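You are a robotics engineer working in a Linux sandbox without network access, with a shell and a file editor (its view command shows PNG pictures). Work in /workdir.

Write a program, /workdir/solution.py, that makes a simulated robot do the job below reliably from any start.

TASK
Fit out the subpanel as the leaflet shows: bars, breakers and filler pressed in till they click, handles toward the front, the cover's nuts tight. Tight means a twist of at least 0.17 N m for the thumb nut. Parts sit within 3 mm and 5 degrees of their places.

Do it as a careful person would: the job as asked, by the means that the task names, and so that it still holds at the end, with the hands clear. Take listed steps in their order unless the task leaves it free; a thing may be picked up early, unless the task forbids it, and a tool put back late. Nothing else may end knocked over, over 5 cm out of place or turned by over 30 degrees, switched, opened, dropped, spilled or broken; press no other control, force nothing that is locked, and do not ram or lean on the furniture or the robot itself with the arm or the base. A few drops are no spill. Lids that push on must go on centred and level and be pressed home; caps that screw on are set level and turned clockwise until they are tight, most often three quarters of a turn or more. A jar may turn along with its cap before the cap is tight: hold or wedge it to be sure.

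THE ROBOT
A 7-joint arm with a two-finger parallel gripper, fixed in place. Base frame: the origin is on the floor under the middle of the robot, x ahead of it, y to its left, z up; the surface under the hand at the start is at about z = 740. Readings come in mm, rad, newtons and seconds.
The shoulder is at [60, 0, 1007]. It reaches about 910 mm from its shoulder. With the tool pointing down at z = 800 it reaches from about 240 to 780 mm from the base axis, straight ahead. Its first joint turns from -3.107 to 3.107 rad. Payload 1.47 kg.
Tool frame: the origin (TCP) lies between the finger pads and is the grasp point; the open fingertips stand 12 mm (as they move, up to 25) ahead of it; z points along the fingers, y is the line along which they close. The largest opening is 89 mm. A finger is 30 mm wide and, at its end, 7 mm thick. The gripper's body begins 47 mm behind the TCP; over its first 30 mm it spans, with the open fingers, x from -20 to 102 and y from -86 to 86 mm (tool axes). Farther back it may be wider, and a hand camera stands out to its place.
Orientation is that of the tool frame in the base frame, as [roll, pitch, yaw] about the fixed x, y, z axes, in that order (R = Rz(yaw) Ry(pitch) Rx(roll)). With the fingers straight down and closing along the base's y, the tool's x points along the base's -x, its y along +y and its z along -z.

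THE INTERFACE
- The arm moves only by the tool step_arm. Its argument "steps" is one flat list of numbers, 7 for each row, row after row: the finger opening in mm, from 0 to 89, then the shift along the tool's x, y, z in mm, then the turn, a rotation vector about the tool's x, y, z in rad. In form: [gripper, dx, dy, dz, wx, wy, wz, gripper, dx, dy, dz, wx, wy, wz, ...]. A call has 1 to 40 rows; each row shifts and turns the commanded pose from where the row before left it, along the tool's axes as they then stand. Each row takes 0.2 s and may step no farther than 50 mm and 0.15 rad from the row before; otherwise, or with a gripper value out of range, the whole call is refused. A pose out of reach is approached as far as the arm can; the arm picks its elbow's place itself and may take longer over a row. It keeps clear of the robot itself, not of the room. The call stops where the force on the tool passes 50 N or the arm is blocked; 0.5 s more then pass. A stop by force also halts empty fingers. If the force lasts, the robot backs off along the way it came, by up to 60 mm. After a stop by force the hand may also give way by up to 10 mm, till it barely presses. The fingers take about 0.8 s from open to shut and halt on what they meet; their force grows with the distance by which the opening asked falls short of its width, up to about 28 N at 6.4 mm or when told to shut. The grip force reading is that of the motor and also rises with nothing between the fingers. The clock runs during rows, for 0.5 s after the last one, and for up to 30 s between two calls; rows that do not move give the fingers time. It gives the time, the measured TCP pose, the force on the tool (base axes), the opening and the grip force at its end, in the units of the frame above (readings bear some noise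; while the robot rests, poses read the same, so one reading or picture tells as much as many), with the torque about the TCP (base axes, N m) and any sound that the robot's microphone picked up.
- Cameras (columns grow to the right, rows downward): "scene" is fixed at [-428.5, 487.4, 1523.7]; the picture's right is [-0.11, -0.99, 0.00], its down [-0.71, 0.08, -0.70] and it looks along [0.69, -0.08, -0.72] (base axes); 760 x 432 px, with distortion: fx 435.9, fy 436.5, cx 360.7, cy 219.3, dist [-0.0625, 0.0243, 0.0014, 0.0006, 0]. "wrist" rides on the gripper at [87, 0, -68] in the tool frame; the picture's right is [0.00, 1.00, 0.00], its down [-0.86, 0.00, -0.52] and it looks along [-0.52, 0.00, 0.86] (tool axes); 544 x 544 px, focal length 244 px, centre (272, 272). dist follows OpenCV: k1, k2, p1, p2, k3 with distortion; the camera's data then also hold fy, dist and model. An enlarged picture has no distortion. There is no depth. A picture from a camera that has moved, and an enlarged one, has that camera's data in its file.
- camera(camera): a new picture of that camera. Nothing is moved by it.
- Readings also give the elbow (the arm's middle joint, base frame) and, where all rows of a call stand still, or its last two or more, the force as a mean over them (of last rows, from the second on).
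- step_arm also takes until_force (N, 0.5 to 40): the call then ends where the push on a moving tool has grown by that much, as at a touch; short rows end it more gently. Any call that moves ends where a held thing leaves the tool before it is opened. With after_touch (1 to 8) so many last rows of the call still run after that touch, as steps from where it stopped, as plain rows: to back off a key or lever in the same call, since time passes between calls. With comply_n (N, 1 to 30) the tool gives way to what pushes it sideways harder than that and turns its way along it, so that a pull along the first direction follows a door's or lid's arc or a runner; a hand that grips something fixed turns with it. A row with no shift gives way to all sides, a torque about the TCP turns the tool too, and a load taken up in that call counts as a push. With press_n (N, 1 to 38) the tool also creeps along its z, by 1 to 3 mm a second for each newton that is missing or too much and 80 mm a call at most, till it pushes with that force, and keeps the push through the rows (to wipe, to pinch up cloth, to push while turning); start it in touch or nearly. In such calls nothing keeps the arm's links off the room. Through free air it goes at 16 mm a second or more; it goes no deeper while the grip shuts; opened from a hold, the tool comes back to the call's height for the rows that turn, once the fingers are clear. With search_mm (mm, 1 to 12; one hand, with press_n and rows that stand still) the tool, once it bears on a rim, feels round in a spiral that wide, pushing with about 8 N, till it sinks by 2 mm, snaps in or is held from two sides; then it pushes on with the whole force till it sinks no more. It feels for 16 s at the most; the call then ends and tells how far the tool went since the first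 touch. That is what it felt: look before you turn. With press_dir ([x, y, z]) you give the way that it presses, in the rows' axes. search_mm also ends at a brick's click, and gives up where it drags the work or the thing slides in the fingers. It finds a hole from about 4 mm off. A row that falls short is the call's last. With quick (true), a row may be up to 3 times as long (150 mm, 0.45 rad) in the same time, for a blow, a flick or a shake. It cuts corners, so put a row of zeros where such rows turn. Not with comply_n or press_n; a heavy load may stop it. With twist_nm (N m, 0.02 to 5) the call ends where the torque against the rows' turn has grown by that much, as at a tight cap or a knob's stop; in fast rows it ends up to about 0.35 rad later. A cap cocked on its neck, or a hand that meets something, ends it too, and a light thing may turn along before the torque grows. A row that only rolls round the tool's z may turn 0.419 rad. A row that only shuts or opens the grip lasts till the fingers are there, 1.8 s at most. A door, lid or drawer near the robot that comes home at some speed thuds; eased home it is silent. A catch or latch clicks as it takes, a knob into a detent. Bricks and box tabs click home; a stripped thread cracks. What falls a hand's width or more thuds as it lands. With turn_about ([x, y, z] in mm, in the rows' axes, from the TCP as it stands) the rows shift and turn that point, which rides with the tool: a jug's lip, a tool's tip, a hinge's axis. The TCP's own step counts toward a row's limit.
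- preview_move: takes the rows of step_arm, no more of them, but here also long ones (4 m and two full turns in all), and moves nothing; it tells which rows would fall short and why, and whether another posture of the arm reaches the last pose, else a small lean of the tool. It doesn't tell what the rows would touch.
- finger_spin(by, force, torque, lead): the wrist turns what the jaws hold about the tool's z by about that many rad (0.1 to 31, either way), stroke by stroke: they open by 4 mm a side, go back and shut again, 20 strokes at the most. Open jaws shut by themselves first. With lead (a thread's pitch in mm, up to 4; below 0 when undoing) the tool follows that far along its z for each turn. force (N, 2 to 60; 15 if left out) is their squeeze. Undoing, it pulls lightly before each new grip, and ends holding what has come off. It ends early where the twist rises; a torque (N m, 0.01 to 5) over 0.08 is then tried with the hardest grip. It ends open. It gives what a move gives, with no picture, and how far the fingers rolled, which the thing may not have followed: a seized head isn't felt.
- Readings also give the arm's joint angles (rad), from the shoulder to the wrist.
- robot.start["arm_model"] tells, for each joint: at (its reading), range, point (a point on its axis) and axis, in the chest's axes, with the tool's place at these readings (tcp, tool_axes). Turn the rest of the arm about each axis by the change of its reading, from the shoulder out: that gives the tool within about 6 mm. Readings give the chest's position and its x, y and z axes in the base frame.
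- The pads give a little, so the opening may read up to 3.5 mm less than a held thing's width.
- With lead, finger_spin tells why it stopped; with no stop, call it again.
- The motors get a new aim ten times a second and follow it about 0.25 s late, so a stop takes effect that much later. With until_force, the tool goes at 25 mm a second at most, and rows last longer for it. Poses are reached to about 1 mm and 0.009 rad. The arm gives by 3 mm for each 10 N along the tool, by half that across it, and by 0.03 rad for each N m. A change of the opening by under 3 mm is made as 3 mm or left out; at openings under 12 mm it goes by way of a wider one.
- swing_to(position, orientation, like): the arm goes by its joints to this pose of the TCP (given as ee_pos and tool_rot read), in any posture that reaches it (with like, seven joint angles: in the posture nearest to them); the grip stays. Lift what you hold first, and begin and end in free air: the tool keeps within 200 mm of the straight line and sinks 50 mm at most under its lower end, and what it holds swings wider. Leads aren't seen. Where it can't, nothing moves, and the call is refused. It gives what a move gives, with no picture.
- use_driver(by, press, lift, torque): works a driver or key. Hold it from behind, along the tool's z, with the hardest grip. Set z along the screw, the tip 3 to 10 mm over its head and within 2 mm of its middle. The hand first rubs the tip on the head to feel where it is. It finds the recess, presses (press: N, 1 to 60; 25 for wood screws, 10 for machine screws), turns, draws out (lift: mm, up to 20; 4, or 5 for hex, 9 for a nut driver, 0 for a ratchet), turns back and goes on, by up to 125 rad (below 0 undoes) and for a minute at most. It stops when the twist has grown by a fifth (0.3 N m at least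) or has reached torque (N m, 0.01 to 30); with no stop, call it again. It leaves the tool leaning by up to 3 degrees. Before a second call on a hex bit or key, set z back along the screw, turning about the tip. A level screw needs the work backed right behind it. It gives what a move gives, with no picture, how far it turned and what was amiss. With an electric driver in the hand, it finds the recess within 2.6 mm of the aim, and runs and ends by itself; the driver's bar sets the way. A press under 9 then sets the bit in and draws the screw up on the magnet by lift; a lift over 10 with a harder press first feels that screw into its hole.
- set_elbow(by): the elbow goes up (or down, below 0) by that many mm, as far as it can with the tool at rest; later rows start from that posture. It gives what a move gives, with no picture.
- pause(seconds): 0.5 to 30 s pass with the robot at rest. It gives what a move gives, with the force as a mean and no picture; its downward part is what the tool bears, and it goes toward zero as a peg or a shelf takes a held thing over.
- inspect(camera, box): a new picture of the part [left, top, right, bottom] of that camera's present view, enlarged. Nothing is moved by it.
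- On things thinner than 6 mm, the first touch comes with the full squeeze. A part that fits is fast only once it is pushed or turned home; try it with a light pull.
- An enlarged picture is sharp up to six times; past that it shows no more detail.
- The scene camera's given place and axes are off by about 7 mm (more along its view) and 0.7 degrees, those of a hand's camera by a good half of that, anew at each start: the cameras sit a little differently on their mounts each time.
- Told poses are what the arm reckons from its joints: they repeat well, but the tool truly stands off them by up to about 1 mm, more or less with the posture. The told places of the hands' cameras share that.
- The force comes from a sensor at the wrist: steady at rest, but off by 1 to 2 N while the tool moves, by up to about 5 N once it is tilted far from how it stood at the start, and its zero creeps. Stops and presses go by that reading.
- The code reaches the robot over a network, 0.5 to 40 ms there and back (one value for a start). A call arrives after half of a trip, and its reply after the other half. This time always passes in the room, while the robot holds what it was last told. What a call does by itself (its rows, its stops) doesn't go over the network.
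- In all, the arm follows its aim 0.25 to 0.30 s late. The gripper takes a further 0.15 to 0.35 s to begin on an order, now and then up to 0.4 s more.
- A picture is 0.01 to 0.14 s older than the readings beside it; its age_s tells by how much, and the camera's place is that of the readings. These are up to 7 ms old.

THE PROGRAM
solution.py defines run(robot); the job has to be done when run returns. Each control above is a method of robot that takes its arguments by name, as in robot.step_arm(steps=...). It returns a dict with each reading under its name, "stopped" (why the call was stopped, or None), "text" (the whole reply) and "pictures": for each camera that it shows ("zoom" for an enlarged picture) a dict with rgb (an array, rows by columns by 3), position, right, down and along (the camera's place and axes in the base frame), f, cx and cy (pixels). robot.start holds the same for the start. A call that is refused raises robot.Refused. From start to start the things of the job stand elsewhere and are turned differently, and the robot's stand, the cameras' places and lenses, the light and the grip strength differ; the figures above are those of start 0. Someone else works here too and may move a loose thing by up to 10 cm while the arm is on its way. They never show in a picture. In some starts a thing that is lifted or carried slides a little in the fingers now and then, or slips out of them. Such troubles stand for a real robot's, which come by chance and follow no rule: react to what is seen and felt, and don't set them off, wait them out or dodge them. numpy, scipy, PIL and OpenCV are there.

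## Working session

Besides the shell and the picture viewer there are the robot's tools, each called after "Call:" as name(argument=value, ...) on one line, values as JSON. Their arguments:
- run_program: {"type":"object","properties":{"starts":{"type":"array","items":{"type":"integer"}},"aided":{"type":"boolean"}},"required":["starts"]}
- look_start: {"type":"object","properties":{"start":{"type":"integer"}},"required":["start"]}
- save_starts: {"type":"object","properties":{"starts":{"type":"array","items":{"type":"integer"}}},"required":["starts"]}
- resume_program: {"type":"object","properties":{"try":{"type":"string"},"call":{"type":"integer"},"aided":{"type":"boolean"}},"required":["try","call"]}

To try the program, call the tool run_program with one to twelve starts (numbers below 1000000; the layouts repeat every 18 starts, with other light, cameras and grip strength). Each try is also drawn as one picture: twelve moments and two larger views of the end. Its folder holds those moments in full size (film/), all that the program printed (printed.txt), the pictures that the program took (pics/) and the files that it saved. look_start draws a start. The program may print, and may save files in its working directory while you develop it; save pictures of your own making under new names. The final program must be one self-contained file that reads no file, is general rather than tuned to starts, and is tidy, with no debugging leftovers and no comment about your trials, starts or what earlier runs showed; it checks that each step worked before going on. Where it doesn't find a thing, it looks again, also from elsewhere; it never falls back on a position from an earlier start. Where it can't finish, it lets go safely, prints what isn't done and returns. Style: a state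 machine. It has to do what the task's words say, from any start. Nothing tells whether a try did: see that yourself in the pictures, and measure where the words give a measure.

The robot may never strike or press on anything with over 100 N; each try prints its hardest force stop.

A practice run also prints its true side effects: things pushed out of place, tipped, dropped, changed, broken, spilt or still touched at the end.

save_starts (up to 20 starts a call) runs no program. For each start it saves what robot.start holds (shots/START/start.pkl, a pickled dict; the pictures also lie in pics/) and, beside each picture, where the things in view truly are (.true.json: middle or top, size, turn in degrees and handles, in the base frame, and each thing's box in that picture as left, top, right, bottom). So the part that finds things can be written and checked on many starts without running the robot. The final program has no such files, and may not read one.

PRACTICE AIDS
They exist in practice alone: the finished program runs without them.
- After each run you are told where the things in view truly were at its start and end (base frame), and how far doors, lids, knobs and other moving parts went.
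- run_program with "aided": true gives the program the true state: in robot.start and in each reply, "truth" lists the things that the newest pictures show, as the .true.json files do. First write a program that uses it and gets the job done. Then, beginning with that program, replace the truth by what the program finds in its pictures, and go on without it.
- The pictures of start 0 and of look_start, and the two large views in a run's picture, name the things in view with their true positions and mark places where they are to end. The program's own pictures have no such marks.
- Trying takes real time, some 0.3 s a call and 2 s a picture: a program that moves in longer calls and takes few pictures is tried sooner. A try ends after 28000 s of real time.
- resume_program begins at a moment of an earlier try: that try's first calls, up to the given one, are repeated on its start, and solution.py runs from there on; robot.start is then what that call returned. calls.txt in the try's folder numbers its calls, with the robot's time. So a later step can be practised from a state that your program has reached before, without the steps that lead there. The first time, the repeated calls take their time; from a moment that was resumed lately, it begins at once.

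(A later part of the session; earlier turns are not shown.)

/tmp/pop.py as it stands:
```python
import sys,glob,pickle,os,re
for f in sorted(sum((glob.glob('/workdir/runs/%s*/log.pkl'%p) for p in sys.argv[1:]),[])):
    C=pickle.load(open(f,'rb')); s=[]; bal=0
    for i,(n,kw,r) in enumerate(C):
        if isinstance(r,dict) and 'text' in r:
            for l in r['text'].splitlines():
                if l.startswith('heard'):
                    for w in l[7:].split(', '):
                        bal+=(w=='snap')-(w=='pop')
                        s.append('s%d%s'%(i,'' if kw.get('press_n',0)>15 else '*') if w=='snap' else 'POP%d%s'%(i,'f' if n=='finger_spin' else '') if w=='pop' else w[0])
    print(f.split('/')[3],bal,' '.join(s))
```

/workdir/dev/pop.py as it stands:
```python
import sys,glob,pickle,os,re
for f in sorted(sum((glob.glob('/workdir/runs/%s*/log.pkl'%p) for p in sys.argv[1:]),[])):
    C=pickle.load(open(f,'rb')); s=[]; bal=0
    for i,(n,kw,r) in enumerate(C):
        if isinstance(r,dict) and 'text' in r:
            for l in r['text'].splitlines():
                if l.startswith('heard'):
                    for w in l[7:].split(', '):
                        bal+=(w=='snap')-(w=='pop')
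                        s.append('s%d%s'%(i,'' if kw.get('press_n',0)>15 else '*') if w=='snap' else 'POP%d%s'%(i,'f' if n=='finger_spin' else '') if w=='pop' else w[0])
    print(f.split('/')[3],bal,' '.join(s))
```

Call:
run_program(starts=[40,41,42,43,44,45,46,47])

```text
start 40: the program ran to its end; ended at 1431 s after 956 calls; force stops 1, the hardest at 50 N; side effects: none; picture: runs/030_start40/film.png
truly, at the start (base frame, mm): panel cover middle [145.0, 704.0, 769.0], turned -135.0 degrees; terminal bar middle [155.0, 447.0, 749.0], turned -50.0 degrees; terminal bar middle [302.0, 376.0, 749.0], turned -58.0 degrees; double breaker middle [699.0, 260.0, 774.0], turned -60.0 degrees; arc fault breaker middle [441.0, 304.0, 774.0], turned -62.0 degrees; single breaker middle [675.0, 389.0, 752.0], turned 46.0 degrees; ground fault breaker middle [590.0, 223.0, 774.0], turned -45.0 degrees; single breaker middle [553.0, 290.0, 752.0], turned 22.0 degrees; arc fault breaker middle [580.0, 429.0, 774.0], turned -54.0 degrees; filler plate middle [641.0, 186.0, 750.0], turned -57.0 degrees; thumb nut middle [360.0, 236.0, 747.0], turned -102.0 degrees; thumb nut middle [473.0, 242.0, 747.0], turned -28.0 degrees
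truly, at the end (base frame, mm): panel cover middle [375.0, 516.0, 821.0], turned -45.0 degrees; double breaker middle [339.0, 588.0, 796.0], turned -45.0 degrees; arc fault breaker middle [366.0, 562.0, 796.0], turned -45.0 degrees; single breaker middle [420.0, 508.0, 796.0], turned -45.0 degrees; ground fault breaker middle [402.0, 526.0, 796.0], turned -45.0 degrees; single breaker middle [384.0, 544.0, 796.0], turned -45.0 degrees; arc fault breaker middle [438.0, 490.0, 796.0], turned -45.0 degrees; filler plate middle [458.0, 471.0, 817.0], turned -45.0 degrees; thumb nut middle [281.0, 596.0, 819.0], turned -66.0 degrees; thumb nut middle [455.0, 422.0, 819.0], turned -36.0 degrees; subpanel leaflet middle [459.0, 844.0, 873.0], turned -52.0 degrees
The subpanel is fitted out.
cpu 39 calls 957 pics 159

start 41: the program ran to its end; ended at 1359 s after 946 calls; force stops 0; side effects: none; picture: runs/030_start41/film.png
truly, at the start (base frame, mm): panel cover middle [180.0, 527.0, 769.0], turned -135.0 degrees; terminal bar middle [255.0, 231.0, 749.0], turned -35.0 degrees; terminal bar middle [358.0, 162.0, 745.0], turned -23.0 degrees; double breaker middle [713.0, 118.0, 774.0], turned -43.0 degrees; arc fault breaker middle [502.0, 139.0, 774.0], turned -74.0 degrees; single breaker middle [594.0, 251.0, 774.0], turned -43.0 degrees; ground fault breaker middle [656.0, 46.0, 752.0], turned 159.0 degrees; single breaker middle [564.0, 93.0, 774.0], turned -23.0 degrees; arc fault breaker middle [600.0, 188.0, 774.0], turned -49.0 degrees; filler plate middle [602.0, -47.0, 750.0], turned 56.0 degrees; thumb nut middle [426.0, 116.0, 747.0], turned -50.0 degrees; thumb nut middle [473.0, 48.0, 747.0], turned -18.0 degrees; subpanel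 leaflet middle [478.0, 670.0, 873.0], turned -39.0 degrees
truly, at the end (base frame, mm): panel cover middle [409.0, 340.0, 821.0], turned -45.0 degrees; double breaker middle [375.0, 412.0, 796.0], turned -45.0 degrees; arc fault breaker middle [402.0, 385.0, 796.0], turned -45.0 degrees; single breaker middle [455.0, 331.0, 796.0], turned -45.0 degrees; ground fault breaker middle [437.0, 349.0, 796.0], turned -45.0 degrees; single breaker middle [420.0, 367.0, 796.0], turned -45.0 degrees; arc fault breaker middle [473.0, 313.0, 796.0], turned -45.0 degrees; filler plate middle [491.0, 295.0, 817.0], turned 135.0 degrees; thumb nut middle [316.0, 419.0, 819.0], turned 76.0 degrees; thumb nut middle [490.0, 245.0, 819.0], turned -48.0 degrees; subpanel leaflet middle [478.0, 670.0, 873.0], turned -39.0 degrees
The subpanel is fitted out.
cpu 31 calls 947 pics 150

start 42: the program ran to its end; ended at 1552 s after 1056 calls; force stops 0; side effects: none; picture: runs/030_start42/film.png
truly, at the start (base frame, mm): panel cover middle [251.0, 598.0, 769.0], turned -135.0 degrees; terminal bar middle [313.0, 332.0, 749.0], turned -34.0 degrees; terminal bar middle [453.0, 199.0, 745.0], turned 13.0 degrees; double breaker middle [825.0, 217.0, 765.0], turned 120.0 degrees; arc fault breaker middle [607.0, 223.0, 774.0], turned -24.0 degrees; single breaker middle [772.0, 269.0, 774.0], turned -54.0 degrees; ground fault breaker middle [746.0, 146.0, 774.0], turned -24.0 degrees; single breaker middle [707.0, 183.0, 774.0], turned -48.0 degrees; arc fault breaker middle [699.0, 341.0, 774.0], turned -59.0 degrees; filler plate middle [688.0, 89.0, 750.0], turned 30.0 degrees; thumb nut middle [505.0, 151.0, 747.0], turned -30.0 degrees; thumb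 nut middle [591.0, 133.0, 747.0], turned -71.0 degrees
truly, at the end (base frame, mm): panel cover middle [481.0, 411.0, 821.0], turned -45.0 degrees; double breaker middle [445.0, 482.0, 796.0], turned -45.0 degrees; arc fault breaker middle [472.0, 455.0, 796.0], turned -45.0 degrees; single breaker middle [526.0, 402.0, 796.0], turned -45.0 degrees; ground fault breaker middle [508.0, 420.0, 796.0], turned -45.0 degrees; single breaker middle [490.0, 437.0, 796.0], turned -45.0 degrees; arc fault breaker middle [544.0, 384.0, 796.0], turned -45.0 degrees; filler plate middle [563.0, 366.0, 817.0], turned 135.0 degrees; thumb nut middle [387.0, 490.0, 819.0], turned -6.0 degrees; thumb nut middle [561.0, 316.0, 819.0], turned -46.0 degrees; subpanel leaflet middle [539.0, 732.0, 873.0], turned -55.0 degrees
The subpanel is fitted out.
cpu 61 calls 1057 pics 165

start 43: the program ran to its end; ended at 1275 s after 868 calls; force stops 0; side effects: none; picture: runs/030_start43/film.png
truly, at the start (base frame, mm): panel cover middle [191.0, 584.0, 769.0], turned 34.0 degrees; terminal bar middle [271.0, 284.0, 745.0], turned -100.0 degrees; terminal bar middle [405.0, 185.0, 749.0], turned -53.0 degrees; double breaker middle [735.0, 44.0, 765.0], turned -149.0 degrees; arc fault breaker middle [558.0, 177.0, 774.0], turned -56.0 degrees; single breaker middle [705.0, 222.0, 774.0], turned -53.0 degrees; ground fault breaker middle [620.0, 13.0, 774.0], turned -64.0 degrees; single breaker middle [634.0, 155.0, 774.0], turned -18.0 degrees; arc fault breaker middle [640.0, 285.0, 774.0], turned -67.0 degrees; filler plate middle [355.0, 254.0, 750.0], turned 128.0 degrees; thumb nut middle [453.0, 130.0, 747.0], turned -33.0 degrees; thumb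 nut middle [497.0, 108.0, 747.0], turned -14.0 degrees
truly, at the end (base frame, mm): panel cover middle [446.0, 374.0, 821.0], turned -45.0 degrees; double breaker middle [410.0, 447.0, 796.0], turned -45.0 degrees; arc fault breaker middle [437.0, 420.0, 796.0], turned -45.0 degrees; single breaker middle [491.0, 366.0, 796.0], turned -45.0 degrees; ground fault breaker middle [473.0, 384.0, 796.0], turned -45.0 degrees; single breaker middle [455.0, 402.0, 796.0], turned -45.0 degrees; arc fault breaker middle [509.0, 348.0, 796.0], turned -45.0 degrees; filler plate middle [528.0, 329.0, 817.0], turned 135.0 degrees; thumb nut middle [351.0, 455.0, 819.0], turned -14.0 degrees; thumb nut middle [525.0, 281.0, 819.0], turned -1.0 degrees; subpanel leaflet middle [553.0, 690.0, 873.0], turned -36.0 degrees
The subpanel is fitted out.
cpu 30 calls 869 pics 133

start 44: the program ran to its end; ended at 1450 s after 969 calls; force stops 0; side effects: none; picture: runs/030_start44/film.png
truly, at the start (base frame, mm): panel cover middle [145.0, 633.0, 769.0], turned -135.0 degrees; terminal bar middle [211.0, 360.0, 745.0], turned -58.0 degrees; terminal bar middle [290.0, 295.0, 745.0], turned 40.0 degrees; double breaker middle [709.0, 263.0, 774.0], turned -28.0 degrees; arc fault breaker middle [485.0, 248.0, 774.0], turned -42.0 degrees; single breaker middle [650.0, 328.0, 774.0], turned -61.0 degrees; ground fault breaker middle [620.0, 170.0, 774.0], turned -77.0 degrees; single breaker middle [573.0, 223.0, 774.0], turned -52.0 degrees; arc fault breaker middle [541.0, 342.0, 752.0], turned -12.0 degrees; filler plate middle [722.0, 95.0, 750.0], turned -15.0 degrees; thumb nut middle [305.0, 244.0, 747.0], turned -79.0 degrees; thumb nut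 middle [470.0, 139.0, 747.0], turned -31.0 degrees
truly, at the end (base frame, mm): panel cover middle [374.0, 446.0, 821.0], turned -45.0 degrees; double breaker middle [339.0, 518.0, 796.0], turned -45.0 degrees; arc fault breaker middle [366.0, 491.0, 796.0], turned -45.0 degrees; single breaker middle [420.0, 437.0, 796.0], turned -45.0 degrees; ground fault breaker middle [402.0, 455.0, 796.0], turned -45.0 degrees; single breaker middle [384.0, 473.0, 796.0], turned -45.0 degrees; arc fault breaker middle [438.0, 419.0, 796.0], turned -45.0 degrees; filler plate middle [456.0, 400.0, 817.0], turned -45.0 degrees; thumb nut middle [281.0, 525.0, 819.0], turned -142.0 degrees; thumb nut middle [455.0, 351.0, 819.0], turned -15.0 degrees; subpanel leaflet middle [436.0, 749.0, 873.0], turned -41.0 degrees
The subpanel is fitted out.
cpu 44 calls 970 pics 148

start 45: the program ran to its end; ended at 1435 s after 965 calls; force stops 0; side effects: none; picture: runs/030_start45/film.png
truly, at the start (base frame, mm): panel cover middle [617.0, 410.0, 769.0], turned 12.0 degrees; terminal bar middle [445.0, 208.0, 745.0], turned 45.0 degrees; terminal bar middle [472.0, 56.0, 745.0], turned -87.0 degrees; double breaker middle [729.0, -232.0, 774.0], turned -98.0 degrees; arc fault breaker middle [594.0, -55.0, 774.0], turned -88.0 degrees; single breaker middle [748.0, -140.0, 774.0], turned -92.0 degrees; ground fault breaker middle [579.0, -249.0, 774.0], turned -64.0 degrees; single breaker middle [610.0, -130.0, 774.0], turned -59.0 degrees; arc fault breaker middle [745.0, -49.0, 774.0], turned -106.0 degrees; filler plate middle [445.0, -176.0, 750.0], turned -14.0 degrees; thumb nut middle [464.0, -27.0, 747.0], turned -73.0 degrees; thumb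 nut middle [532.0, -177.0, 747.0], turned -155.0 degrees
truly, at the end (base frame, mm): panel cover middle [630.0, 151.0, 821.0], turned -90.0 degrees; double breaker middle [656.0, 226.0, 796.0], turned -90.0 degrees; arc fault breaker middle [656.0, 188.0, 796.0], turned -90.0 degrees; single breaker middle [656.0, 112.0, 796.0], turned -90.0 degrees; ground fault breaker middle [656.0, 138.0, 796.0], turned -90.0 degrees; single breaker middle [656.0, 163.0, 796.0], turned -90.0 degrees; arc fault breaker middle [656.0, 87.0, 796.0], turned -90.0 degrees; filler plate middle [656.0, 61.0, 817.0], turned 90.0 degrees; thumb nut middle [620.0, 273.0, 819.0], turned 24.0 degrees; thumb nut middle [620.0, 27.0, 819.0], turned -166.0 degrees; subpanel leaflet middle [921.0, 251.0, 873.0], turned -93.0 degrees
The subpanel is fitted out.
cpu 43 calls 966 pics 141

start 46: the program ran to its end; ended at 1256 s after 855 calls; force stops 0; side effects: none; picture: runs/030_start46/film.png
truly, at the start (base frame, mm): panel cover middle [82.0, 605.0, 769.0], turned 115.0 degrees; terminal bar middle [188.0, 325.0, 745.0], turned -113.0 degrees; terminal bar middle [231.0, 232.0, 749.0], turned -65.0 degrees; double breaker middle [698.0, 142.0, 765.0], turned 94.0 degrees; arc fault breaker middle [455.0, 220.0, 774.0], turned -58.0 degrees; single breaker middle [606.0, 212.0, 752.0], turned -25.0 degrees; ground fault breaker middle [573.0, 98.0, 774.0], turned -23.0 degrees; single breaker middle [500.0, 132.0, 774.0], turned -74.0 degrees; arc fault breaker middle [527.0, 299.0, 774.0], turned -60.0 degrees; filler plate middle [505.0, -7.0, 750.0], turned 73.0 degrees; thumb nut middle [340.0, 152.0, 747.0], turned -53.0 degrees; thumb nut middle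 [404.0, 165.0, 747.0], turned -33.0 degrees; subpanel leaflet middle [445.0, 682.0, 873.0], turned -41.0 degrees
truly, at the end (base frame, mm): panel cover middle [340.0, 411.0, 821.0], turned -45.0 degrees; double breaker middle [304.0, 482.0, 796.0], turned -45.0 degrees; arc fault breaker middle [331.0, 455.0, 796.0], turned -45.0 degrees; single breaker middle [385.0, 402.0, 796.0], turned -45.0 degrees; ground fault breaker middle [367.0, 420.0, 796.0], turned -45.0 degrees; single breaker middle [349.0, 437.0, 796.0], turned -46.0 degrees; arc fault breaker middle [403.0, 384.0, 796.0], turned -45.0 degrees; filler plate middle [422.0, 365.0, 817.0], turned 135.0 degrees; thumb nut middle [245.0, 490.0, 819.0], turned -10.0 degrees; thumb nut middle [419.0, 316.0, 819.0], turned -54.0 degrees; subpanel leaflet middle [445.0, 682.0, 873.0], turned -41.0 degrees
The subpanel is fitted out.
cpu 26 calls 856 pics 130

start 47: the program ran to its end; ended at 1297 s after 887 calls; force stops 0; side effects: none; picture: runs/030_start47/film.png
truly, at the start (base frame, mm): panel cover middle [145.0, 704.0, 769.0], turned -135.0 degrees; terminal bar middle [191.0, 468.0, 745.0], turned -127.0 degrees; terminal bar middle [324.0, 313.0, 745.0], turned -113.0 degrees; double breaker middle [704.0, 311.0, 774.0], turned -45.0 degrees; arc fault breaker middle [509.0, 319.0, 774.0], turned -20.0 degrees; single breaker middle [625.0, 351.0, 774.0], turned -58.0 degrees; ground fault breaker middle [485.0, 150.0, 774.0], turned -50.0 degrees; single breaker middle [546.0, 230.0, 774.0], turned -80.0 degrees; arc fault breaker middle [577.0, 386.0, 774.0], turned -60.0 degrees; filler plate middle [389.0, 215.0, 750.0], turned 63.0 degrees; thumb nut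 middle [437.0, 279.0, 747.0], turned -57.0 degrees; thumb nut middle [449.0, 222.0, 747.0], turned -49.0 degrees
truly, at the end (base frame, mm): panel cover middle [376.0, 517.0, 821.0], turned -45.0 degrees; double breaker middle [339.0, 588.0, 796.0], turned -45.0 degrees; arc fault breaker middle [366.0, 562.0, 796.0], turned -45.0 degrees; single breaker middle [420.0, 508.0, 796.0], turned -45.0 degrees; ground fault breaker middle [402.0, 526.0, 796.0], turned -45.0 degrees; single breaker middle [384.0, 544.0, 796.0], turned -45.0 degrees; arc fault breaker middle [438.0, 490.0, 796.0], turned -45.0 degrees; filler plate middle [457.0, 471.0, 817.0], turned 135.0 degrees; thumb nut middle [455.0, 422.0, 819.0], turned 31.0 degrees; thumb nut middle [281.0, 596.0, 819.0], turned -45.0 degrees; subpanel leaflet middle [527.0, 818.0, 873.0], turned -54.0 degrees
The subpanel is fitted out.
cpu 35 calls 888 pics 132
```

```bash
cd /workdir; python dev/pop.py 030; for s in 40 41 42 43 44 45 46 47; do echo == $s; grep -h -i "setback" runs/030_start$s/dbg.txt | cut -c1-160; done; grep -n -i "force\b.*50\|stopped" runs/030_start40/calls.txt | head
```

```text
030_start40 9 s147 s199 s249 s359 s412 s522 s574 s671 s939
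030_start41 9 s104 s173 s223 s276 s333 s386 s471 s588 s929
030_start42 9 s169 s245 s353 s405 s492 s547 s625 s766 s1039
030_start43 9 s105 s180 s275 s324 s372 s425 s477 s535 s851
030_start44 9 s213 s289 s344 s399 s508 s568 s618 s676 s952
030_start45 9 s210 s312 s386 s436 s481 s537 s588 s671 s948
030_start46 9 s108 s182 s258 s306 s355 s407 s464 s555 s838
030_start47 9 s133 s233 s320 s372 s426 s477 s527 s589 s870
== 40
[87] Setback in take: the fingers did not close on the thing as they should
[287] Setback in carry: the thing slipped out of the fingers
[455] Setback in set_down: the thing slipped out of the fingers
== 41
[507] Setback in lift: the thing slipped out of the fingers
[625] Setback in carry: the thing slipped out of the fingers
== 42
[89] Setback in carry: the thing slipped out of the fingers
[686] Setback in carry: the thing slipped out of the fingers
== 43
== 44
[92] Setback in take: the fingers did not close on the thing as they should
== 45
[95] Setback in carry: there is no clear way for the arm
[97] Setback in carry: there is no way to carry the terminal bar
[99] Setback in carry: there is no way to carry the terminal bar
[101] Setback in carry: there is no way to carry the terminal bar
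[103] Setback in carry: there is no way to carry the terminal bar
[133] Setback in carry: there is no clear way for the arm
[135] Setback in carry: there is no way to carry the terminal bar
[137] Setback in carry: there is no way to carry the terminal bar
[139] Setback in carry: there is no way to carry the terminal bar
[141] Setback in carry: there is no way to carry the terminal bar
[143] Setback in carry: there is no way to carry the terminal bar
== 46
== 47
```

View /workdir/runs/030_start40/film.png

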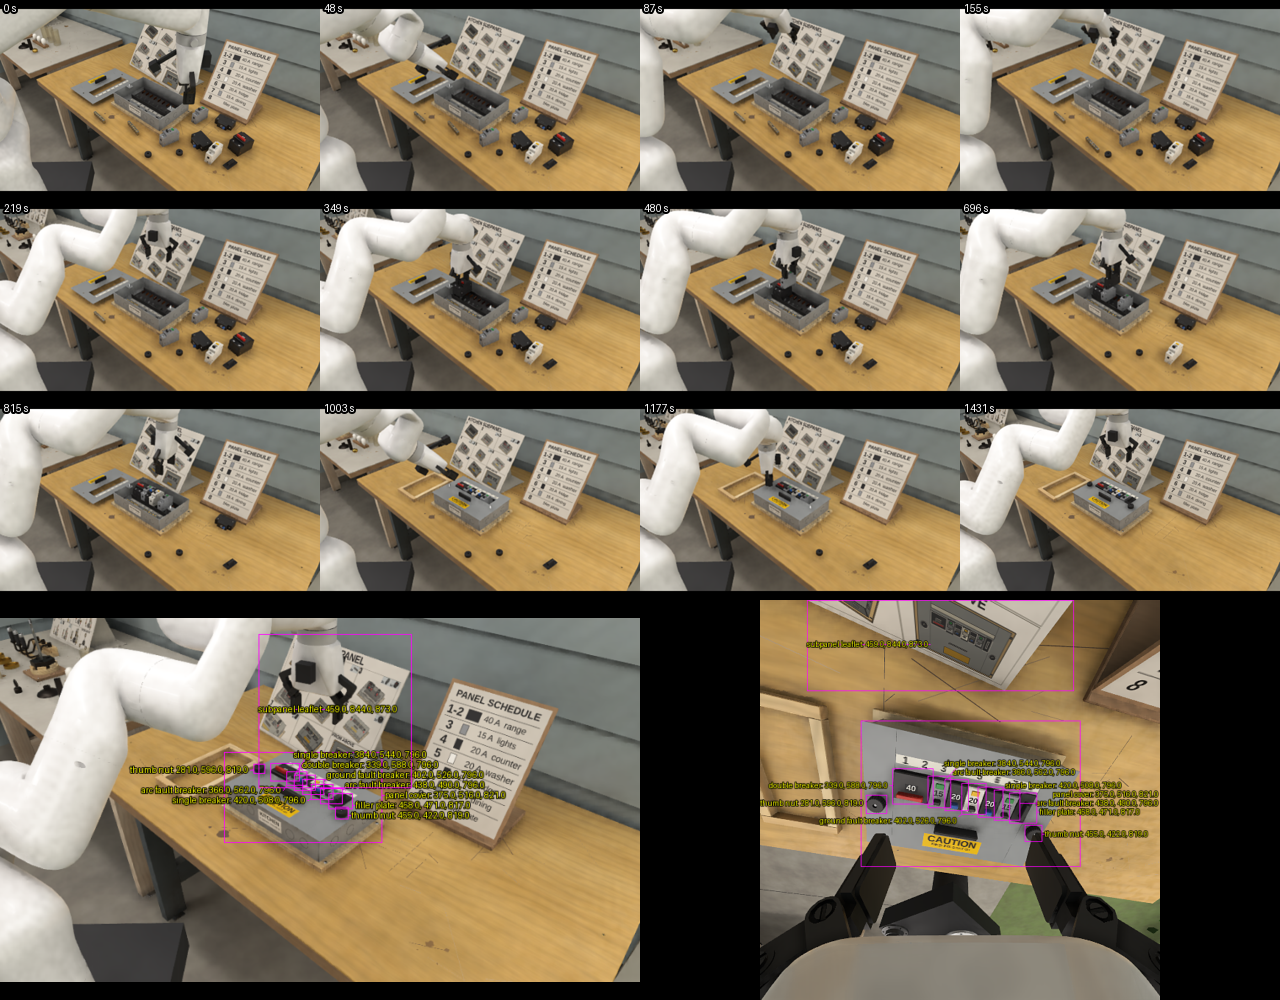

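```bash
cd /workdir; sed -n 1,60p runs/030_start45/dbg.txt | cut -c1-220
```

```text
[31] calibrated [629.49 149.89 740.25 -89.99] [-1.4  -1.45 -0.74] 0.5772817553642484 9
[72] survey 9 2 12 of 12 []
[79] study terminal bar [0. 1. 0.] [ 0.6  -0.06 -0.52] 0.75 [0.96, 0.03]
[79] plan terminal bar (array([ 520., -120.,    0.]), array([ 0., -0.,  1.])) from [  94.34 -158.03    4.62] lean [15, -59] 80 89 False
[82]   hover [-0.85  0.11  0.04] 0.76 222 [ 0.4  -0.18 -0.27  2.65 -0.17  0.41 -2.93]
[92]   take [-0.8  -0.21  0.27] [-3.79 -6.8  -0.75] 79.9 [ 0.2 -0.6  0.4] [ 0.1   0.16 -0.01  2.68 -0.28  0.04 -2.83]
[93]   inland [ 38.88 -20.76  -0.  ]
[94]   carry 120 4 [-0.7  0.9 -0.4 -1.4  1.   1.4  0.6]
[95] Setback in carry: there is no clear way for the arm
[97] Setback in carry: there is no way to carry the terminal bar
[99] Setback in carry: there is no way to carry the terminal bar
[101] Setback in carry: there is no way to carry the terminal bar
[103] Setback in carry: there is no way to carry the terminal bar
[105]   carry 28 2 [-0.6  0.2  0.7  0.2 -0.  -0.4  0.1]
[109]   set down 0.19926109647042267 [ 0.4 -0.7  0.3] [-0.03  0.16  0.1   2.68 -0.41  0.04 -2.74]
[120] study terminal bar [0. 1. 0.] [ 0.99 -0.48  0.16] 0.74 [0.96, 0.03]
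[120] plan terminal bar (array([ 520., -120.,    0.]), array([0., 0., 1.])) from [  94.71 -157.89    4.82] lean [15, -59] 80 89 False
[123]   hover [-1.32  0.14 -0.01] 0.74 222 [ 0.44 -0.18 -0.32  2.66 -0.19  0.41 -2.92]
[130]   take [ 0.83 -0.41  0.19] [-2.72 -3.8  -4.24] 79.9 [ 0.1 -0.5  0.5] [ 0.21  0.16 -0.09  2.69 -0.13  0.03 -2.95]
[131]   inland [ 39.22 -20.42  -0.  ]
[132]   carry 120 4 [-0.7  0.9 -0.4 -1.4  1.   1.4  0.6]
[133] Setback in carry: there is no clear way for the arm
[135] Setback in carry: there is no way to carry the terminal bar
[137] Setback in carry: there is no way to carry the terminal bar
[139] Setback in carry: there is no way to carry the terminal bar
[141] Setback in carry: there is no way to carry the terminal bar
[143] Setback in carry: there is no way to carry the terminal bar
[145]   carry 28 2 [-0.6  0.2  0.6  0.2 -0.  -0.4  0.1]
[148]   set down 0.29937380317653606 [ 0.3 -0.6  0.8] [-0.04  0.17  0.11  2.67 -0.39  0.05 -2.75]
[159] study terminal bar [0. 1. 0.] [ 0.99  0.08 -0.12] 0.76 [0.96, 0.03]
[159] plan terminal bar (array([ 520., -120.,    0.]), array([0., 0., 1.])) from [  94.48 -158.22    4.68] lean [15, -59] 80 89 False
[162]   hover [-1.17 -0.03  0.01] 0.76 222 [ 0.49 -0.19 -0.38  2.66 -0.21  0.4  -2.91]
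[170]   take [ 0.02 -0.25  0.49] [0.62 2.2  0.09] 79.9 [ 0.1 -0.5  3.1] [ 0.24  0.16 -0.11  2.7  -0.05  0.02 -3.02]
[171]   inland [39.4  -5.48 -0.  ]
[172]   carry 120 4 [-1.5  1.   0.4 -1.3  0.9  1.2  0.7]
[178]   set down 1.5392771937382577 [0.3 1.1 1.3] [-1.06  1.1   0.04  1.15  0.81  1.56 -2.39]
[189] study terminal bar [0. 0. 1.] [-2.1  -3.28 -0.1 ] 0.73 [0.99, 0.5]
[189] plan terminal bar final from [ 523.28 -122.1     8.8 ] lean [0, 0] 10 28 False
[192]   hover [ 0.64 -0.24  0.  ] 0.91 129 [-0.68  0.47 -0.02  1.69  0.01  0.98 -0.18]
[201]   take [ 0.72  0.34 -0.01] [-1.59  0.    1.43] 9.9 [0.4 0.  0.3] [-0.68  0.62 -0.02  1.75  0.02  0.76 -0.19]
[202]   carry 96 2 [ 1.1 -0.1 -0.   0.2 -0.  -0.1 -1. ]
[206]   slide 1.0
[207]   line [ 0.15  0.11 17.81] [-0.1  0.  -0.3] [-0.1  0.  -0.3]
[208]   bears [-0.15  0.41  1.31] [0.5 0.1 0.6] 0
[209]   press 22 0 0 [-54.82 -59.17  55.75] [-8.8 -3.5 21.3] 9.9
[210]   press 29 1 0 [-54.92 -59.77  54.75] [-12.5  -5.1  28.7] 9.9
[227]   check [0.25 0.13 0.16] 0.75 726
[227] Done: left terminal bar
[234] study terminal bar [0. 1. 0.] [ 0.25  0.32 -0.72] 0.72 [0.97, 0.03]
[234] plan terminal bar (array([ 512., -116.,    5.]), array([-0.,  1.,  0.])) from [ -57.79 -183.89    4.31] lean [0, 0] 18 32 False
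[237]   hover [-0.29  0.49  0.03] 0.8 158 [ 0.44  0.04  0.05  2.31 -0.01  0.8  -0.28]
[246]   take [-0.41  0.27 -0.17] [ 1.58 -3.01  7.32] 18.0 [ 0.7 -0.2  0.8] [ 0.5   0.27 -0.    2.37  0.    0.5  -0.29]
[247]   inland [34.17 -8.27 -0.  ]
[248]   carry 96 2 [-1.1  0.4  0.  -0.5  0.   0.2  0.2]
[252]   set down -0.6602235904775853 [ 0.7 -0.2  0.6] [-0.67  0.64 -0.02  1.75  0.02  0.75 -0.18]
[263] study terminal bar [-0.  1.  0.] [ 0.44 -0.31 -0.72] 0.74 [0.97, 0.03]
[263] plan terminal bar (array([ 520., -120.,    0.]), array([-0.,  0.,  1.])) from [ 520.31 -119.56    4.28] lean [-60, 21] 80 89 False
[266]   hover [0.08 0.13 0.05] 0.84 169 [-1.06  0.91  0.04  1.23  0.84  1.65 -2.29]
[272]   take [-0.28  0.26  0.28] [-1.17 -1.8  -1.39] 79.9 [0.  1.8 3.6] [-1.06  1.09  0.05  1.18  0.83  1.55 -2.39]
[273]   carry 55 5 [ 0.5 -0.3 -0.1  0.3 -1.2 -0.4  1.4]
```

```bash
cd /workdir; cat src/g_plan.py
```

```text
# ---------------------------------------------------------------- room to move

LIFT = 100.0
INLAND = 130.0      # from this far within the edge of the bench, what falls stays on it
LEANS = (-72 * DEG, 32 * DEG)


def above(hand, height):
    """The hand drawn back as steeply as its fingers can slide off what is between them."""
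    return moved(hand, way_up(hand[:3, 1]) * height)


class Room:
    """What stands where, and where that leaves room for the arm."""

    def __init__(self, kinematics):
        self.kinematics = kinematics
        self.floor = BENCH_Z
        self.fixed, self.boards, self.stand, self.loose = [], [], [], []

    def solids(self, without=None):
        return self.fixed + self.boards + self.stand + [thing.solid for thing in self.loose if thing is not without]

    def hand_spare(self, T, opening, solids, rise=0.0):
        """The room that the hand has beyond its margins, at T and on its way up; below 0 if too little."""
        fingers, up = finger_shape(round(opening)), way_up(T[:3, 1])
        spare = min(lowest(fingers, T) - self.floor, lowest(PALM, T) - self.floor - 5)
        spare = 25.0 if spare >= 0 else spare - 2
        for (shape, margin), solid in itertools.product(((PALM, 6.0), (fingers, 2.0)), solids):
            if spare > -8:
                spare = min(spare, gap((shape, T), solid, up, rise) - margin)
        return spare

    def grip_spare(self, move, solids):
        """The room that the hand has as it goes in open, and as it comes out shut."""
        shut = finger_shape(round(move.width)), move.thing.pose @ move.hold
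        return min([self.hand_spare(move.hand, move.opening, solids, LIFT)]
                   + [gap(shut, solid, EZ, LIFT) - 0.5 for solid in solids])

    def arm_spare(self, centres, radii, solids):
        distances = [shape.distance(apply(inverse(T), centres)) for shape, T in solids
                     if (np.linalg.norm(centres - apply(T, shape.middle), axis=1) - radii).min() < shape.radius + 35]
        return (np.min([centres[:, 2] - self.floor] + distances, axis=0) - radii).min() - 8

    def posture(self, T, opening, solids, rise=0.0, spare=0.0):
        """The joints at rise above T, if the arm can go straight down from there with room to spare."""
        if self.hand_spare(T, opening, solids, rise) < spare:
            return None
        joints = self.kinematics.solve(T)
        if joints is None or self.arm_spare(*self.kinematics.balls(joints)[1:], solids) < spare:
            return None
        return self.kinematics.solve(above(T, rise), joints)

    def spare(self, joints, opening, load, solids):
        """The room that the arm has in a posture. load is the held thing as a solid in the tool's frame, or None."""
        T, centres, radii = self.kinematics.balls(joints)
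        found = [self.hand_spare(T, opening, solids), self.arm_spare(centres, radii, solids)]
        if load:
            found += [gap((load[0], T @ load[1]), solid) - 3 for solid in solids]
            found += [lowest(load[0], T @ load[1]) - self.floor - 10]
        return min(found)

    def clear(self, stops, needed, *state):
        """Whether the arm has the needed room all along a swing through some postures."""
        return all(self.spare(joints, *state) >= needed
                   for a, b in zip(stops, stops[1:]) for joints in self.kinematics.between(a, b, 40))

    def route(self, start, goal, *state):
        """The postures by way of which the arm swings clear from start to goal."""
        def raised(joints, by):
            return np.r_[joints[0], max(joints[1] - by, Kinematics.LOW[1]), joints[2:]]

        needed = min(10, self.spare(start, *state) - 1, self.spare(goal, *state) - 1)
        options = [[]]
        for by in (0.12, 0.3, 0.55):
            options += [[raised((start + goal) / 2, by)], [raised(start, by), raised(goal, by)]]
        for vias in options:
            if self.clear([start, *vias, goal], needed, *state):
                return vias
        raise NoWay('there is no clear way for the arm')

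    def viewpoints(self, target, distance, sight=-EZ):
        """Poses and joints from which the camera sees the target along about that line of sight."""
        outward = heading(target - self.kinematics.shoulder)
        options = []
        for swivel, lean, extra in itertools.product(steps(150, 30) * DEG, (0, -15, -31, -48, -62), (0, 70)):
            T = aiming(target, distance + extra, level(outward + swivel), lean * DEG)
            miss = np.linalg.norm((T @ CAMERA)[:3, 2] - sight)
            options.append((miss + 0.1 * abs(swivel) + 0.002 * abs(lean) + 0.002 * extra, T))
        for _, T in sorted(options, key=lambda option: option[0]):
            joints = self.posture(T, OPEN, self.solids(), spare=20)
            if joints is not None and joints[1] > -0.7 and joints[5] > 0.2:
                yield T, joints


# ---------------------------------------------------------------- how the parts are handled

PRESS_FORCES = (22, 29, 37)


@dataclass
class Press:
    """Where the fingertips can press a part home, clear of its handle and button."""
    tips: tuple
    side: float = 90        # heading of the hand's camera, in degrees
    opening: float = 0
    forces: tuple = PRESS_FORCES


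@dataclass
class Handling:
    """How a kind of part is held while it is fitted, in its own frame."""
    tips: tuple             # the point midway between the fingertips
    sides: tuple            # headings that the hand's camera may have, in degrees
    width: float            # of the part between the fingers
    opening: float          # of the fingers on their way to the part
    release: float          # of the fingers as they leave it in its seat
    yaws: tuple = (0,)      # turns that make no difference to the seated part, in degrees
    bears: float = 1.5      # how high over its seat it first bears when it is in line
    press: Press = None     # for a part that clicks home
    leans: tuple = (0,)     # that the hand may have, in degrees
    pieces: tuple = (0,)    # the pieces by which it may be moved about


def breaker_handling(button):
    """Shut fingers press behind the handle; where a button sits there, open ones press astride the handle."""
    press = Press((0, -11, NOSE_Z), 0, 15, (22, 26)) if button else Press((0, 10, NOSE_Z))
    return Handling((0, 0, SHOULDER_Z + 2), (0, 180), NOSE_LENGTH, 60, 52, press=press, pieces=(0, 1))


HANDLING = {
    'terminal bar': Handling((0, 0, 7.5), (0, 180), 10, 28, 18, (0, 180), press=Press((0, 0, 18), 0)),
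    'double breaker': breaker_handling(button=False),
    'single breaker': breaker_handling(button=False),
    'arc fault breaker': breaker_handling(button=True),
    'ground fault breaker': breaker_handling(button=True),
    'panel cover': Handling((0, HANDLE_Y, 5), (0, 180), 8, 30, 26, leans=(0, -12, 12, -24, 24)),
    'thumb nut': Handling((0, 0, 5), range(0, 360, 30), 24, 40, 31, range(0, 360, 30), bears=7.0),
    'filler plate': Handling((0, 0, 13), (90, -90), 6, 20, 13, (0, 180), 2.0, Press((0, 0, 19.6)), pieces=(0, 1, 2)),
}


@dataclass
class Task:
    """A part and its seat in the panel frame. The fingers are wider than a breaker, so they
    hold it aside, away from a neighbour; one that is hemmed in on both sides is let go early."""
    name: str
    kind: str
    seat: tuple
    aside: float = 0.0
    hemmed_in: bool = False


def breaker_task(kind, *slots, **options):
    name = f"{kind} in slot {'-'.join(map(str, slots))}"
    return Task(name, kind, (slot_x(np.mean(slots)), SLOT_Y, SEAT_Z), **options)


TASKS = [
    Task('left terminal bar', 'terminal bar', (-HOLDER_X, HOLDER_Y, SEAT_Z)),
    Task('right terminal bar', 'terminal bar', (HOLDER_X, HOLDER_Y, SEAT_Z)),
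    breaker_task('double breaker', 1, 2),
    breaker_task('arc fault breaker', 3, aside=4.5),
    breaker_task('arc fault breaker', 7),
    breaker_task('single breaker', 4, aside=4.5),
    breaker_task('ground fault breaker', 5, aside=4.5),
    breaker_task('single breaker', 6, hemmed_in=True),
    Task('cover', 'panel cover', (0, 0, RIM_Z)),
    Task('left thumb nut', 'thumb nut', (-STUD_X, STUD_Y, RIM_Z + 2)),
    Task('right thumb nut', 'thumb nut', (STUD_X, STUD_Y, RIM_Z + 2)),
    Task('filler in slot 8', 'filler plate', (slot_x(8), SLOT_Y, RIM_Z - 3)),
]


# ---------------------------------------------------------------- planning a move

@dataclass
class Move:
    """One trip of a thing in the fingers."""
    thing: Thing
    hold: np.ndarray            # the hand's pose in the thing's frame
    width: float
    opening: float
    goal: np.ndarray = None     # the thing's pose when the fingers open
    rest: np.ndarray = None     # its pose after that, if it is set down on the bench
    in_place: bool = False      # whether it already sits in its seat
    skew: tuple = (0,) * 6      # how far off the hold the hand goes in; shutting the fingers brings the thing in line

    @property
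    def hand(self):
        return self.thing.pose @ self.hold @ twist(self.skew)


def pinch(tips, side, width, lean=0.0):
    """The hand's pose with its fingertips at a point."""
    T = leaning(side, lean)
    return moved(T, tips - T[:3, 2] * tip_reach(width))


def pad_cover(hold, width, face):
    """How well the finger pads cover a convex face, from 0 to 1; 0 if the patch is too small to hold by."""
    face = cv2.convexHull(np.float32(apply(inverse(hold), face)[:, [0, 2]]))
    tip = tip_reach(width)
    area = cv2.intersectConvexConvex(face, np.float32(rectangle(both(15), (tip - 30, tip), 0)[:, :2]))[0]
    return area / np.prod(np.minimum(cv2.minAreaRect(face)[1], 28)) if area > 40 else 0.0


def stable_ups(kind, line):
    """The directions in a thing, square to a line, that may point up when it is set down."""
    ups = [EZ]
    if 'breaker' in kind:
        ups += [EX, -EX, EY, -EY]
    if kind == 'terminal bar':
        ups += [EY, -EY]
    if kind == 'thumb nut':
        ups += [np.cross(line, EZ), np.cross(EZ, line), -EZ]
    return [up for up in ups if up.any() and abs(up @ line) < 0.1]


@dataclass
class Pinch:
    """A way in which the fingers can close on a thing, and the rest in which they may set it down."""
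    thing: Thing
    face: np.ndarray
    width: float
    middle: np.ndarray
    levelled: np.ndarray        # turns the thing so that the fingers close along y and can come straight down
    swing: float                # the turn about y from there to the rest

    @cached_property
    def rest(self):
        return rested(self.thing.kind, turn(EY * self.swing) @ self.levelled)

    def turned(self, short):
        """The swing, less a share of the angle from which the thing still topples into its rest."""
        shape = self.thing.shape
        topple = np.arctan2(np.ptp(apply(self.rest, shape.corners)[:, 0]) / 2, apply(self.rest, shape.middle)[2])
        return self.swing - np.sign(self.swing) * short * topple

    def move(self, lean, along, depth, short=0.0):
        tips = apply(self.levelled, self.middle) + EX * along + leaning(EX, lean)[:3, 2] * depth
        goal = rested(self.thing.kind, turn(EY * self.turned(short)) @ self.levelled) if short else self.rest
        return Move(self.thing, inverse(self.levelled) @ pinch(tips, EX, self.width, lean), self.width, OPEN,
                    goal, self.rest)


def pinches(thing, tipping):
    """The pinches that set a thing down about as it lies, or else tipped toward upright."""
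    lines = [s * axis for axis in np.eye(3) for s in both(1)]
    if thing.kind == 'thumb nut':
        lines = [level(angle) for angle in np.arange(16) * np.pi / 8] + [EZ, -EZ]
    for line, i in itertools.product(lines, HANDLING[thing.kind].pieces):
        corners = thing.shape.pieces[i].corners
        depths = corners @ line
        if abs(thing.pose[2, :3] @ line) > 0.75 or np.ptp(depths) > OPEN - 8:
            continue
        face = corners[depths > depths.max() - 1.6]
        middle = (face.min(0) + face.max(0)) / 2
        middle += line * (depths.max() - np.ptp(depths) / 2 - middle @ line)
        up = thing.pose[:3, :3].T @ way_up(thing.pose[:3, :3] @ line)
        side, ups = np.cross(line, up), stable_ups(thing.kind, line)
        if tipping:
            ups = [u for u in ups if turns(u[2]) < turns(thing.pose[2, 2])]
        else:
            ups = [u for u in ups if u @ up > 0.45][:1] or [up]
        for u in ups:
            yield Pinch(thing, face, np.ptp(depths), middle, pose(rotation=[side, line, up]),
                        -np.arctan2(u @ side, u @ up))


TIGHT = []  #dbg
class Planner:
    """Chooses the next move for a thing: into its seat, upright, or to where there is room for that."""

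    def __init__(self, room, panel, random):
        self.room, self.panel, self.random, self.clearings = room, panel, random, None
        self.failures = []          # poses of the hand at which taking a thing went wrong

    def plan(self, thing, task):
        solids = self.room.solids(thing)
        astray = not thing.rests_at(self.room.floor) and thing.kind != 'panel cover'
        move = not astray and self.fitting(thing, task, solids)
        if move or thing.kind == 'panel cover':
            return move

        def fits(later):
            return not later.upright or later.kind != task.kind or self.fitting(later, task, solids, 5)

        def flippable(later):
            return any(self.room.posture(later.pose @ flip.hold, flip.opening, solids, LIFT, 5) is not None
                       for flip in flips)

        move = self.moving(thing, fits, True)
        if not move and (astray or thing.upright):
            move = self.moving(thing, fits)
        elif not move:
            flips = (flip for flip in self.grips(thing, True, []) if self.setting_down([flip], fits))
            flips = list(itertools.islice(flips, 8))
            move = self.moving(thing, flippable)
        if not move and astray:
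            move = self.setting_down(self.tight_grips(thing), fits)
        if lowest(*thing.solid) > self.room.floor + 10:
            return move
        for other in sorted(self.room.loose, key=lambda other: gap(other.solid, thing.solid)):
            if not move and other is not thing and other.kind != 'panel cover' and gap(other.solid, thing.solid) < 80:
                move = self.moving(other, lambda later: gap(later.solid, thing.solid) > 150)
        return move or self.setting_down(self.tight_grips(thing), lambda later: True)

    def failed(self, hand):
        """How often a grip like this one has gone wrong."""
        return sum(np.abs((hand - other)[:3] * (25, 25, 25, 1)).max() < 6 for other in self.failures)

    def fitting(self, thing, task, solids, spare=0):
        """The move that takes an upright thing to its seat, or None."""
        if not thing.upright:
            return None
        how = HANDLING[thing.kind]
        options = []
        for side, lean in itertools.product(np.multiply(how.sides, DEG), np.multiply(how.leans, DEG)):
            hold = pinch(how.tips + EX * task.aside + EZ * 15 * np.sin(abs(lean)), level(side), how.width, lean)
            hand = thing.pose @ hold
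            options.append((min(12, self.room.hand_spare(hand, how.opening, solids, LIFT)) - 100 * abs(lean)
                            + hand[:3, 0] @ self.room.kinematics.outward(thing.middle), hold))
        for _, hold in sorted(options, key=lambda option: -option[0]):
            hand = thing.pose @ hold
            if self.failed(hand) > 1 or self.room.posture(hand, how.opening, solids, LIFT, spare) is None:
                continue
            goals = [self.panel @ flat(*task.seat, yaw * DEG) for yaw in how.yaws]
            for goal in sorted(goals, key=lambda T: -(T @ hold)[:3, 0] @ self.room.kinematics.outward(T[:3, 3])):
                if self.room.posture(goal @ hold, how.release, self.room.boards, LIFT) is not None:
                    return Move(thing, hold, how.width, how.opening, goal)
        return None

    def grips(self, thing, tipping, solids):
        """Moves that set a thing down about as it lies, or else tipped toward upright; the best first,
        with their goal and rest given over the origin. A tipped thing may be let go short of its rest."""
        found = []
        for grip in pinches(thing, tipping):
            offset = np.ptp(apply(grip.levelled, grip.face)[:, 0]) / 2
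            alongs = [0] + [s * (offset + beyond) for beyond in (-18, 2, 10) for s in both(1) if offset > 20]
            variants = [(0, 0), (0.3, 0), (0.55, 0)] if tipping else [(0, along) for along in alongs]
            for lean, (short, along) in itertools.product(np.arange(-70, 31, 5 if tipping else 10) * DEG, variants):
                if LEANS[0] < lean + grip.turned(short) < LEANS[1]:
                    cover, move = max((self.cleared(grip.move(lean, along, depth, short), grip.face, solids)
                                       for depth in (12, 0, -10)), key=lambda option: option[0])
                    if cover > 0.24:
                        cost = (0.5 * short + 0.3 * abs(lean) + 0.2 * abs(lean + grip.turned(short))
                                + 0.015 * abs(along) + 0.3 * abs(move.hand[2, 1]) + 0.5 * self.failed(move.hand))
                        found.append((cover + 0.01 * (move.opening - move.width) - cost, move))
        return [move for _, move in sorted(found, key=lambda option: -option[0])]

    def tight_grips(self, thing):
        """Like grips, for a thing in a tight place: random grips are jiggled till they fit as well as can be."""
        solids = near(thing.middle, self.room.solids(thing), 220)

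        def rated(grip, x):
            lean, along, depth, slack, aside, roll, yaw = x
            move = grip.move(lean, along, depth)
            move.opening = round(min(OPEN, grip.width + np.clip(slack, 4, 16)))
            aside = np.clip(aside, *both((move.opening - grip.width - 3) / 2))
            move.skew = (0, aside, 0, np.clip(roll, -0.15, 0.15), 0, np.clip(yaw, -0.15, 0.15))
            cover, fingers = pad_cover(move.hold, grip.width, grip.face), finger_shape(round(grip.width) + 4)
            if cover < 0.2 or not LEANS[0] < lean + grip.swing < LEANS[1]:
                return -99, -99, move, grip, x
            itself = (thing.shape, np.eye(4))
            spare = min(self.room.grip_spare(move, solids), self.room.kinematics.reach_spare(move.hand) / 2 - 2,
                        4 * (gap((fingers, move.hold), itself, grip.levelled[2, :3], LIFT) - 1.5),
                        gap((PALM, move.hold), itself) - 5, lowest(fingers, move.goal @ move.hold) - 1,
                        gap((finger_shape(move.opening), move.hand), thing.solid, way_up(move.hand[:3, 1]), LIFT) - 2.3)
            merit = min(spare, 1) + 5 * min(cover, 0.6) - abs(lean) - 4 * np.hypot(*move.skew[3::2])
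            return merit - 2 * self.failed(move.hand), spare, move, grip, x

        spread = np.array([0.4, 16, 8, 4, 1.5, 0.05, 0.05])
        options = [rated(grip, self.random.normal((0, 0, 0, 9, 0, 0, 0), spread))
                   for grip in pinches(thing, False) for _ in range(200)]
        for keep, step in ((24, 0.35), (10, 0.2), (5, 0.08)):
            options = sorted(options, key=lambda option: -option[0])[:keep]
            for i, _ in itertools.product(range(len(options)), range(1200 // keep)):
                change = self.random.normal(0, spread * step) * (self.random.random(7) < 0.5)
                options[i] = max(options[i], rated(options[i][3], options[i][4] + change), key=lambda o: o[0])
        TIGHT[:] = sorted(options, key=lambda option: -option[0])  #dbg
        return [move for _, spare, move, *_ in sorted(options, key=lambda option: -option[0])
                if spare > -1.8 and self.room.posture(move.hand, move.opening, solids, LIFT, -1.8) is not None]

    def cleared(self, move, face, solids):
        """How well the pads cover a face, and the move, once the hand is drawn back clear of the bench at both
        ends of the move, of the thing's ledges and of other solids."""
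        thing, hold, shut = move.thing, move.hold, finger_shape(round(move.width))
        solids = near(thing.middle, solids, 260)
        for T, floor in ((thing.pose, self.room.floor + 1.5), (move.goal, 0.5)) * 2:
            lack = max(floor - lowest(shut, T @ hold), floor + 5 - lowest(PALM, T @ hold))
            hold = moved(hold, T[2, :3] * max(lack, 0))
        up = thing.pose[:3, :3].T @ way_up((thing.pose @ hold)[:3, 1])
        while (cover := pad_cover(hold, move.width, face)) > 0.24:
            if gap((finger_shape(round(move.width) + 4), hold), (thing.shape, np.eye(4)), up, LIFT) > 1.2:
                for opening in np.minimum(OPEN, move.width + np.array([14, 8])):
                    drawn = replace(move, hold=hold, opening=opening)
                    if self.room.grip_spare(drawn, solids) >= 0 and gap((PALM, hold), (thing.shape, np.eye(4))) > 4:
                        return cover, drawn
            hold = moved(hold, up * 2)
        return 0.0, move

    def moving(self, thing, good, tipping=False):
        """A move that sets a thing down in a good place; or None."""
        solids = self.room.solids(thing)
        moves = (move for move in self.grips(thing, tipping, solids)
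                 if self.room.posture(move.hand, move.opening, solids, LIFT) is not None)
        return self.setting_down(list(itertools.islice(moves, 12)), good)

    def setting_down(self, moves, good):
        """The first of some moves of one thing for which there is a good place on the bench, or None."""
        if not moves:
            return None
        thing, kinematics = moves[0].thing, self.room.kinematics
        solids = self.room.solids(thing)
        spots = self.spots(thing, solids)

        @lru_cache(maxsize=None)
        def places(i):
            start, options = kinematics.solve(moves[i].hand), []
            for (cost, spot), yaw in itertools.product(spots, np.arange(0, 360, 30) * DEG):
                place = flat(*spot[:2], self.room.floor, heading(self.panel[:3, 0]) + yaw)
                joints = kinematics.solve(place @ moves[i].goal @ moves[i].hold)
                if joints is not None:
                    options.append((cost + kinematics.effort(joints if start is None else start, joints), place))
            return [place for _, place in sorted(options, key=lambda option: option[0])]

        for spare, (i, move) in itertools.product((12, 0), enumerate(moves)):
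            for place in places(i):
                if self.room.posture(place @ move.goal @ move.hold, move.opening, solids, LIFT, spare) is None:
                    continue
                if good(Thing(thing.kind, place @ move.rest)):
                    return replace(move, goal=place @ move.goal, rest=place @ move.rest)
        return None

    def spots(self, thing, solids):
        """Free points of the bench within easy reach and well away from its edge, each with a cost, the best first.
        The way there should not cross the work."""
        points, widths, inland = self.clearings
        distances = np.min([shape.distance(apply(inverse(T), points + EZ * 6)) for shape, T in solids], axis=0)
        free = np.minimum(distances, widths) - thing.shape.radius
        reach = np.linalg.norm((points - self.room.kinematics.shoulder)[:, :2], axis=1)
        ways = np.linspace(points, (*thing.middle[:2], self.room.floor), 12) + EZ * 6
        crossing = sum(np.mean([shape.distance(apply(inverse(T), way)) < 0 for way in ways], axis=0)
                       for shape, T in self.room.fixed[:1] + self.room.stand)
        cost = (np.abs(reach - 480) / 100 + np.linalg.norm(points - thing.middle, axis=1) / 300
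                - np.minimum(free, 60) / 25 + 4 * crossing + 3 * ramp(inland, INLAND, 40))
        usable = np.flatnonzero((free > 8) & (reach > 280) & (reach < 660))
        chosen = []
        for i in usable[np.argsort(cost[usable])]:
            if len(chosen) < 14 and all(np.linalg.norm(points[i] - other) > 55 for _, other in chosen):
                chosen.append((cost[i], points[i]))
        return chosen

    def inland_shift(self, joints, middle, *burden):
        """The clear, level shift that takes a held thing farthest from the bench's edge, if it is near that."""
        points, _, inland = self.clearings
        kinematics = self.room.kinematics
        T = kinematics.chain(joints)[0]
        shifts = (points - middle) * (1, 1, 0)
        lengths = np.linalg.norm(shifts, axis=1)
        gains = np.minimum(inland, INLAND) - inland[lengths.argmin()] - 0.3 * lengths
        needed = min(5, self.room.spare(joints, *burden))
        for i in sorted(np.flatnonzero((gains > 10) & (lengths < 100)), key=lambda i: -gains[i]):
            goal = kinematics.solve(moved(T, shifts[i]), joints)
            if (goal is not None and self.room.spare(goal, *burden) >= needed
                    and self.room.clear([joints, goal], needed, *burden)):
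                return shifts[i]
        return None
        return None
```

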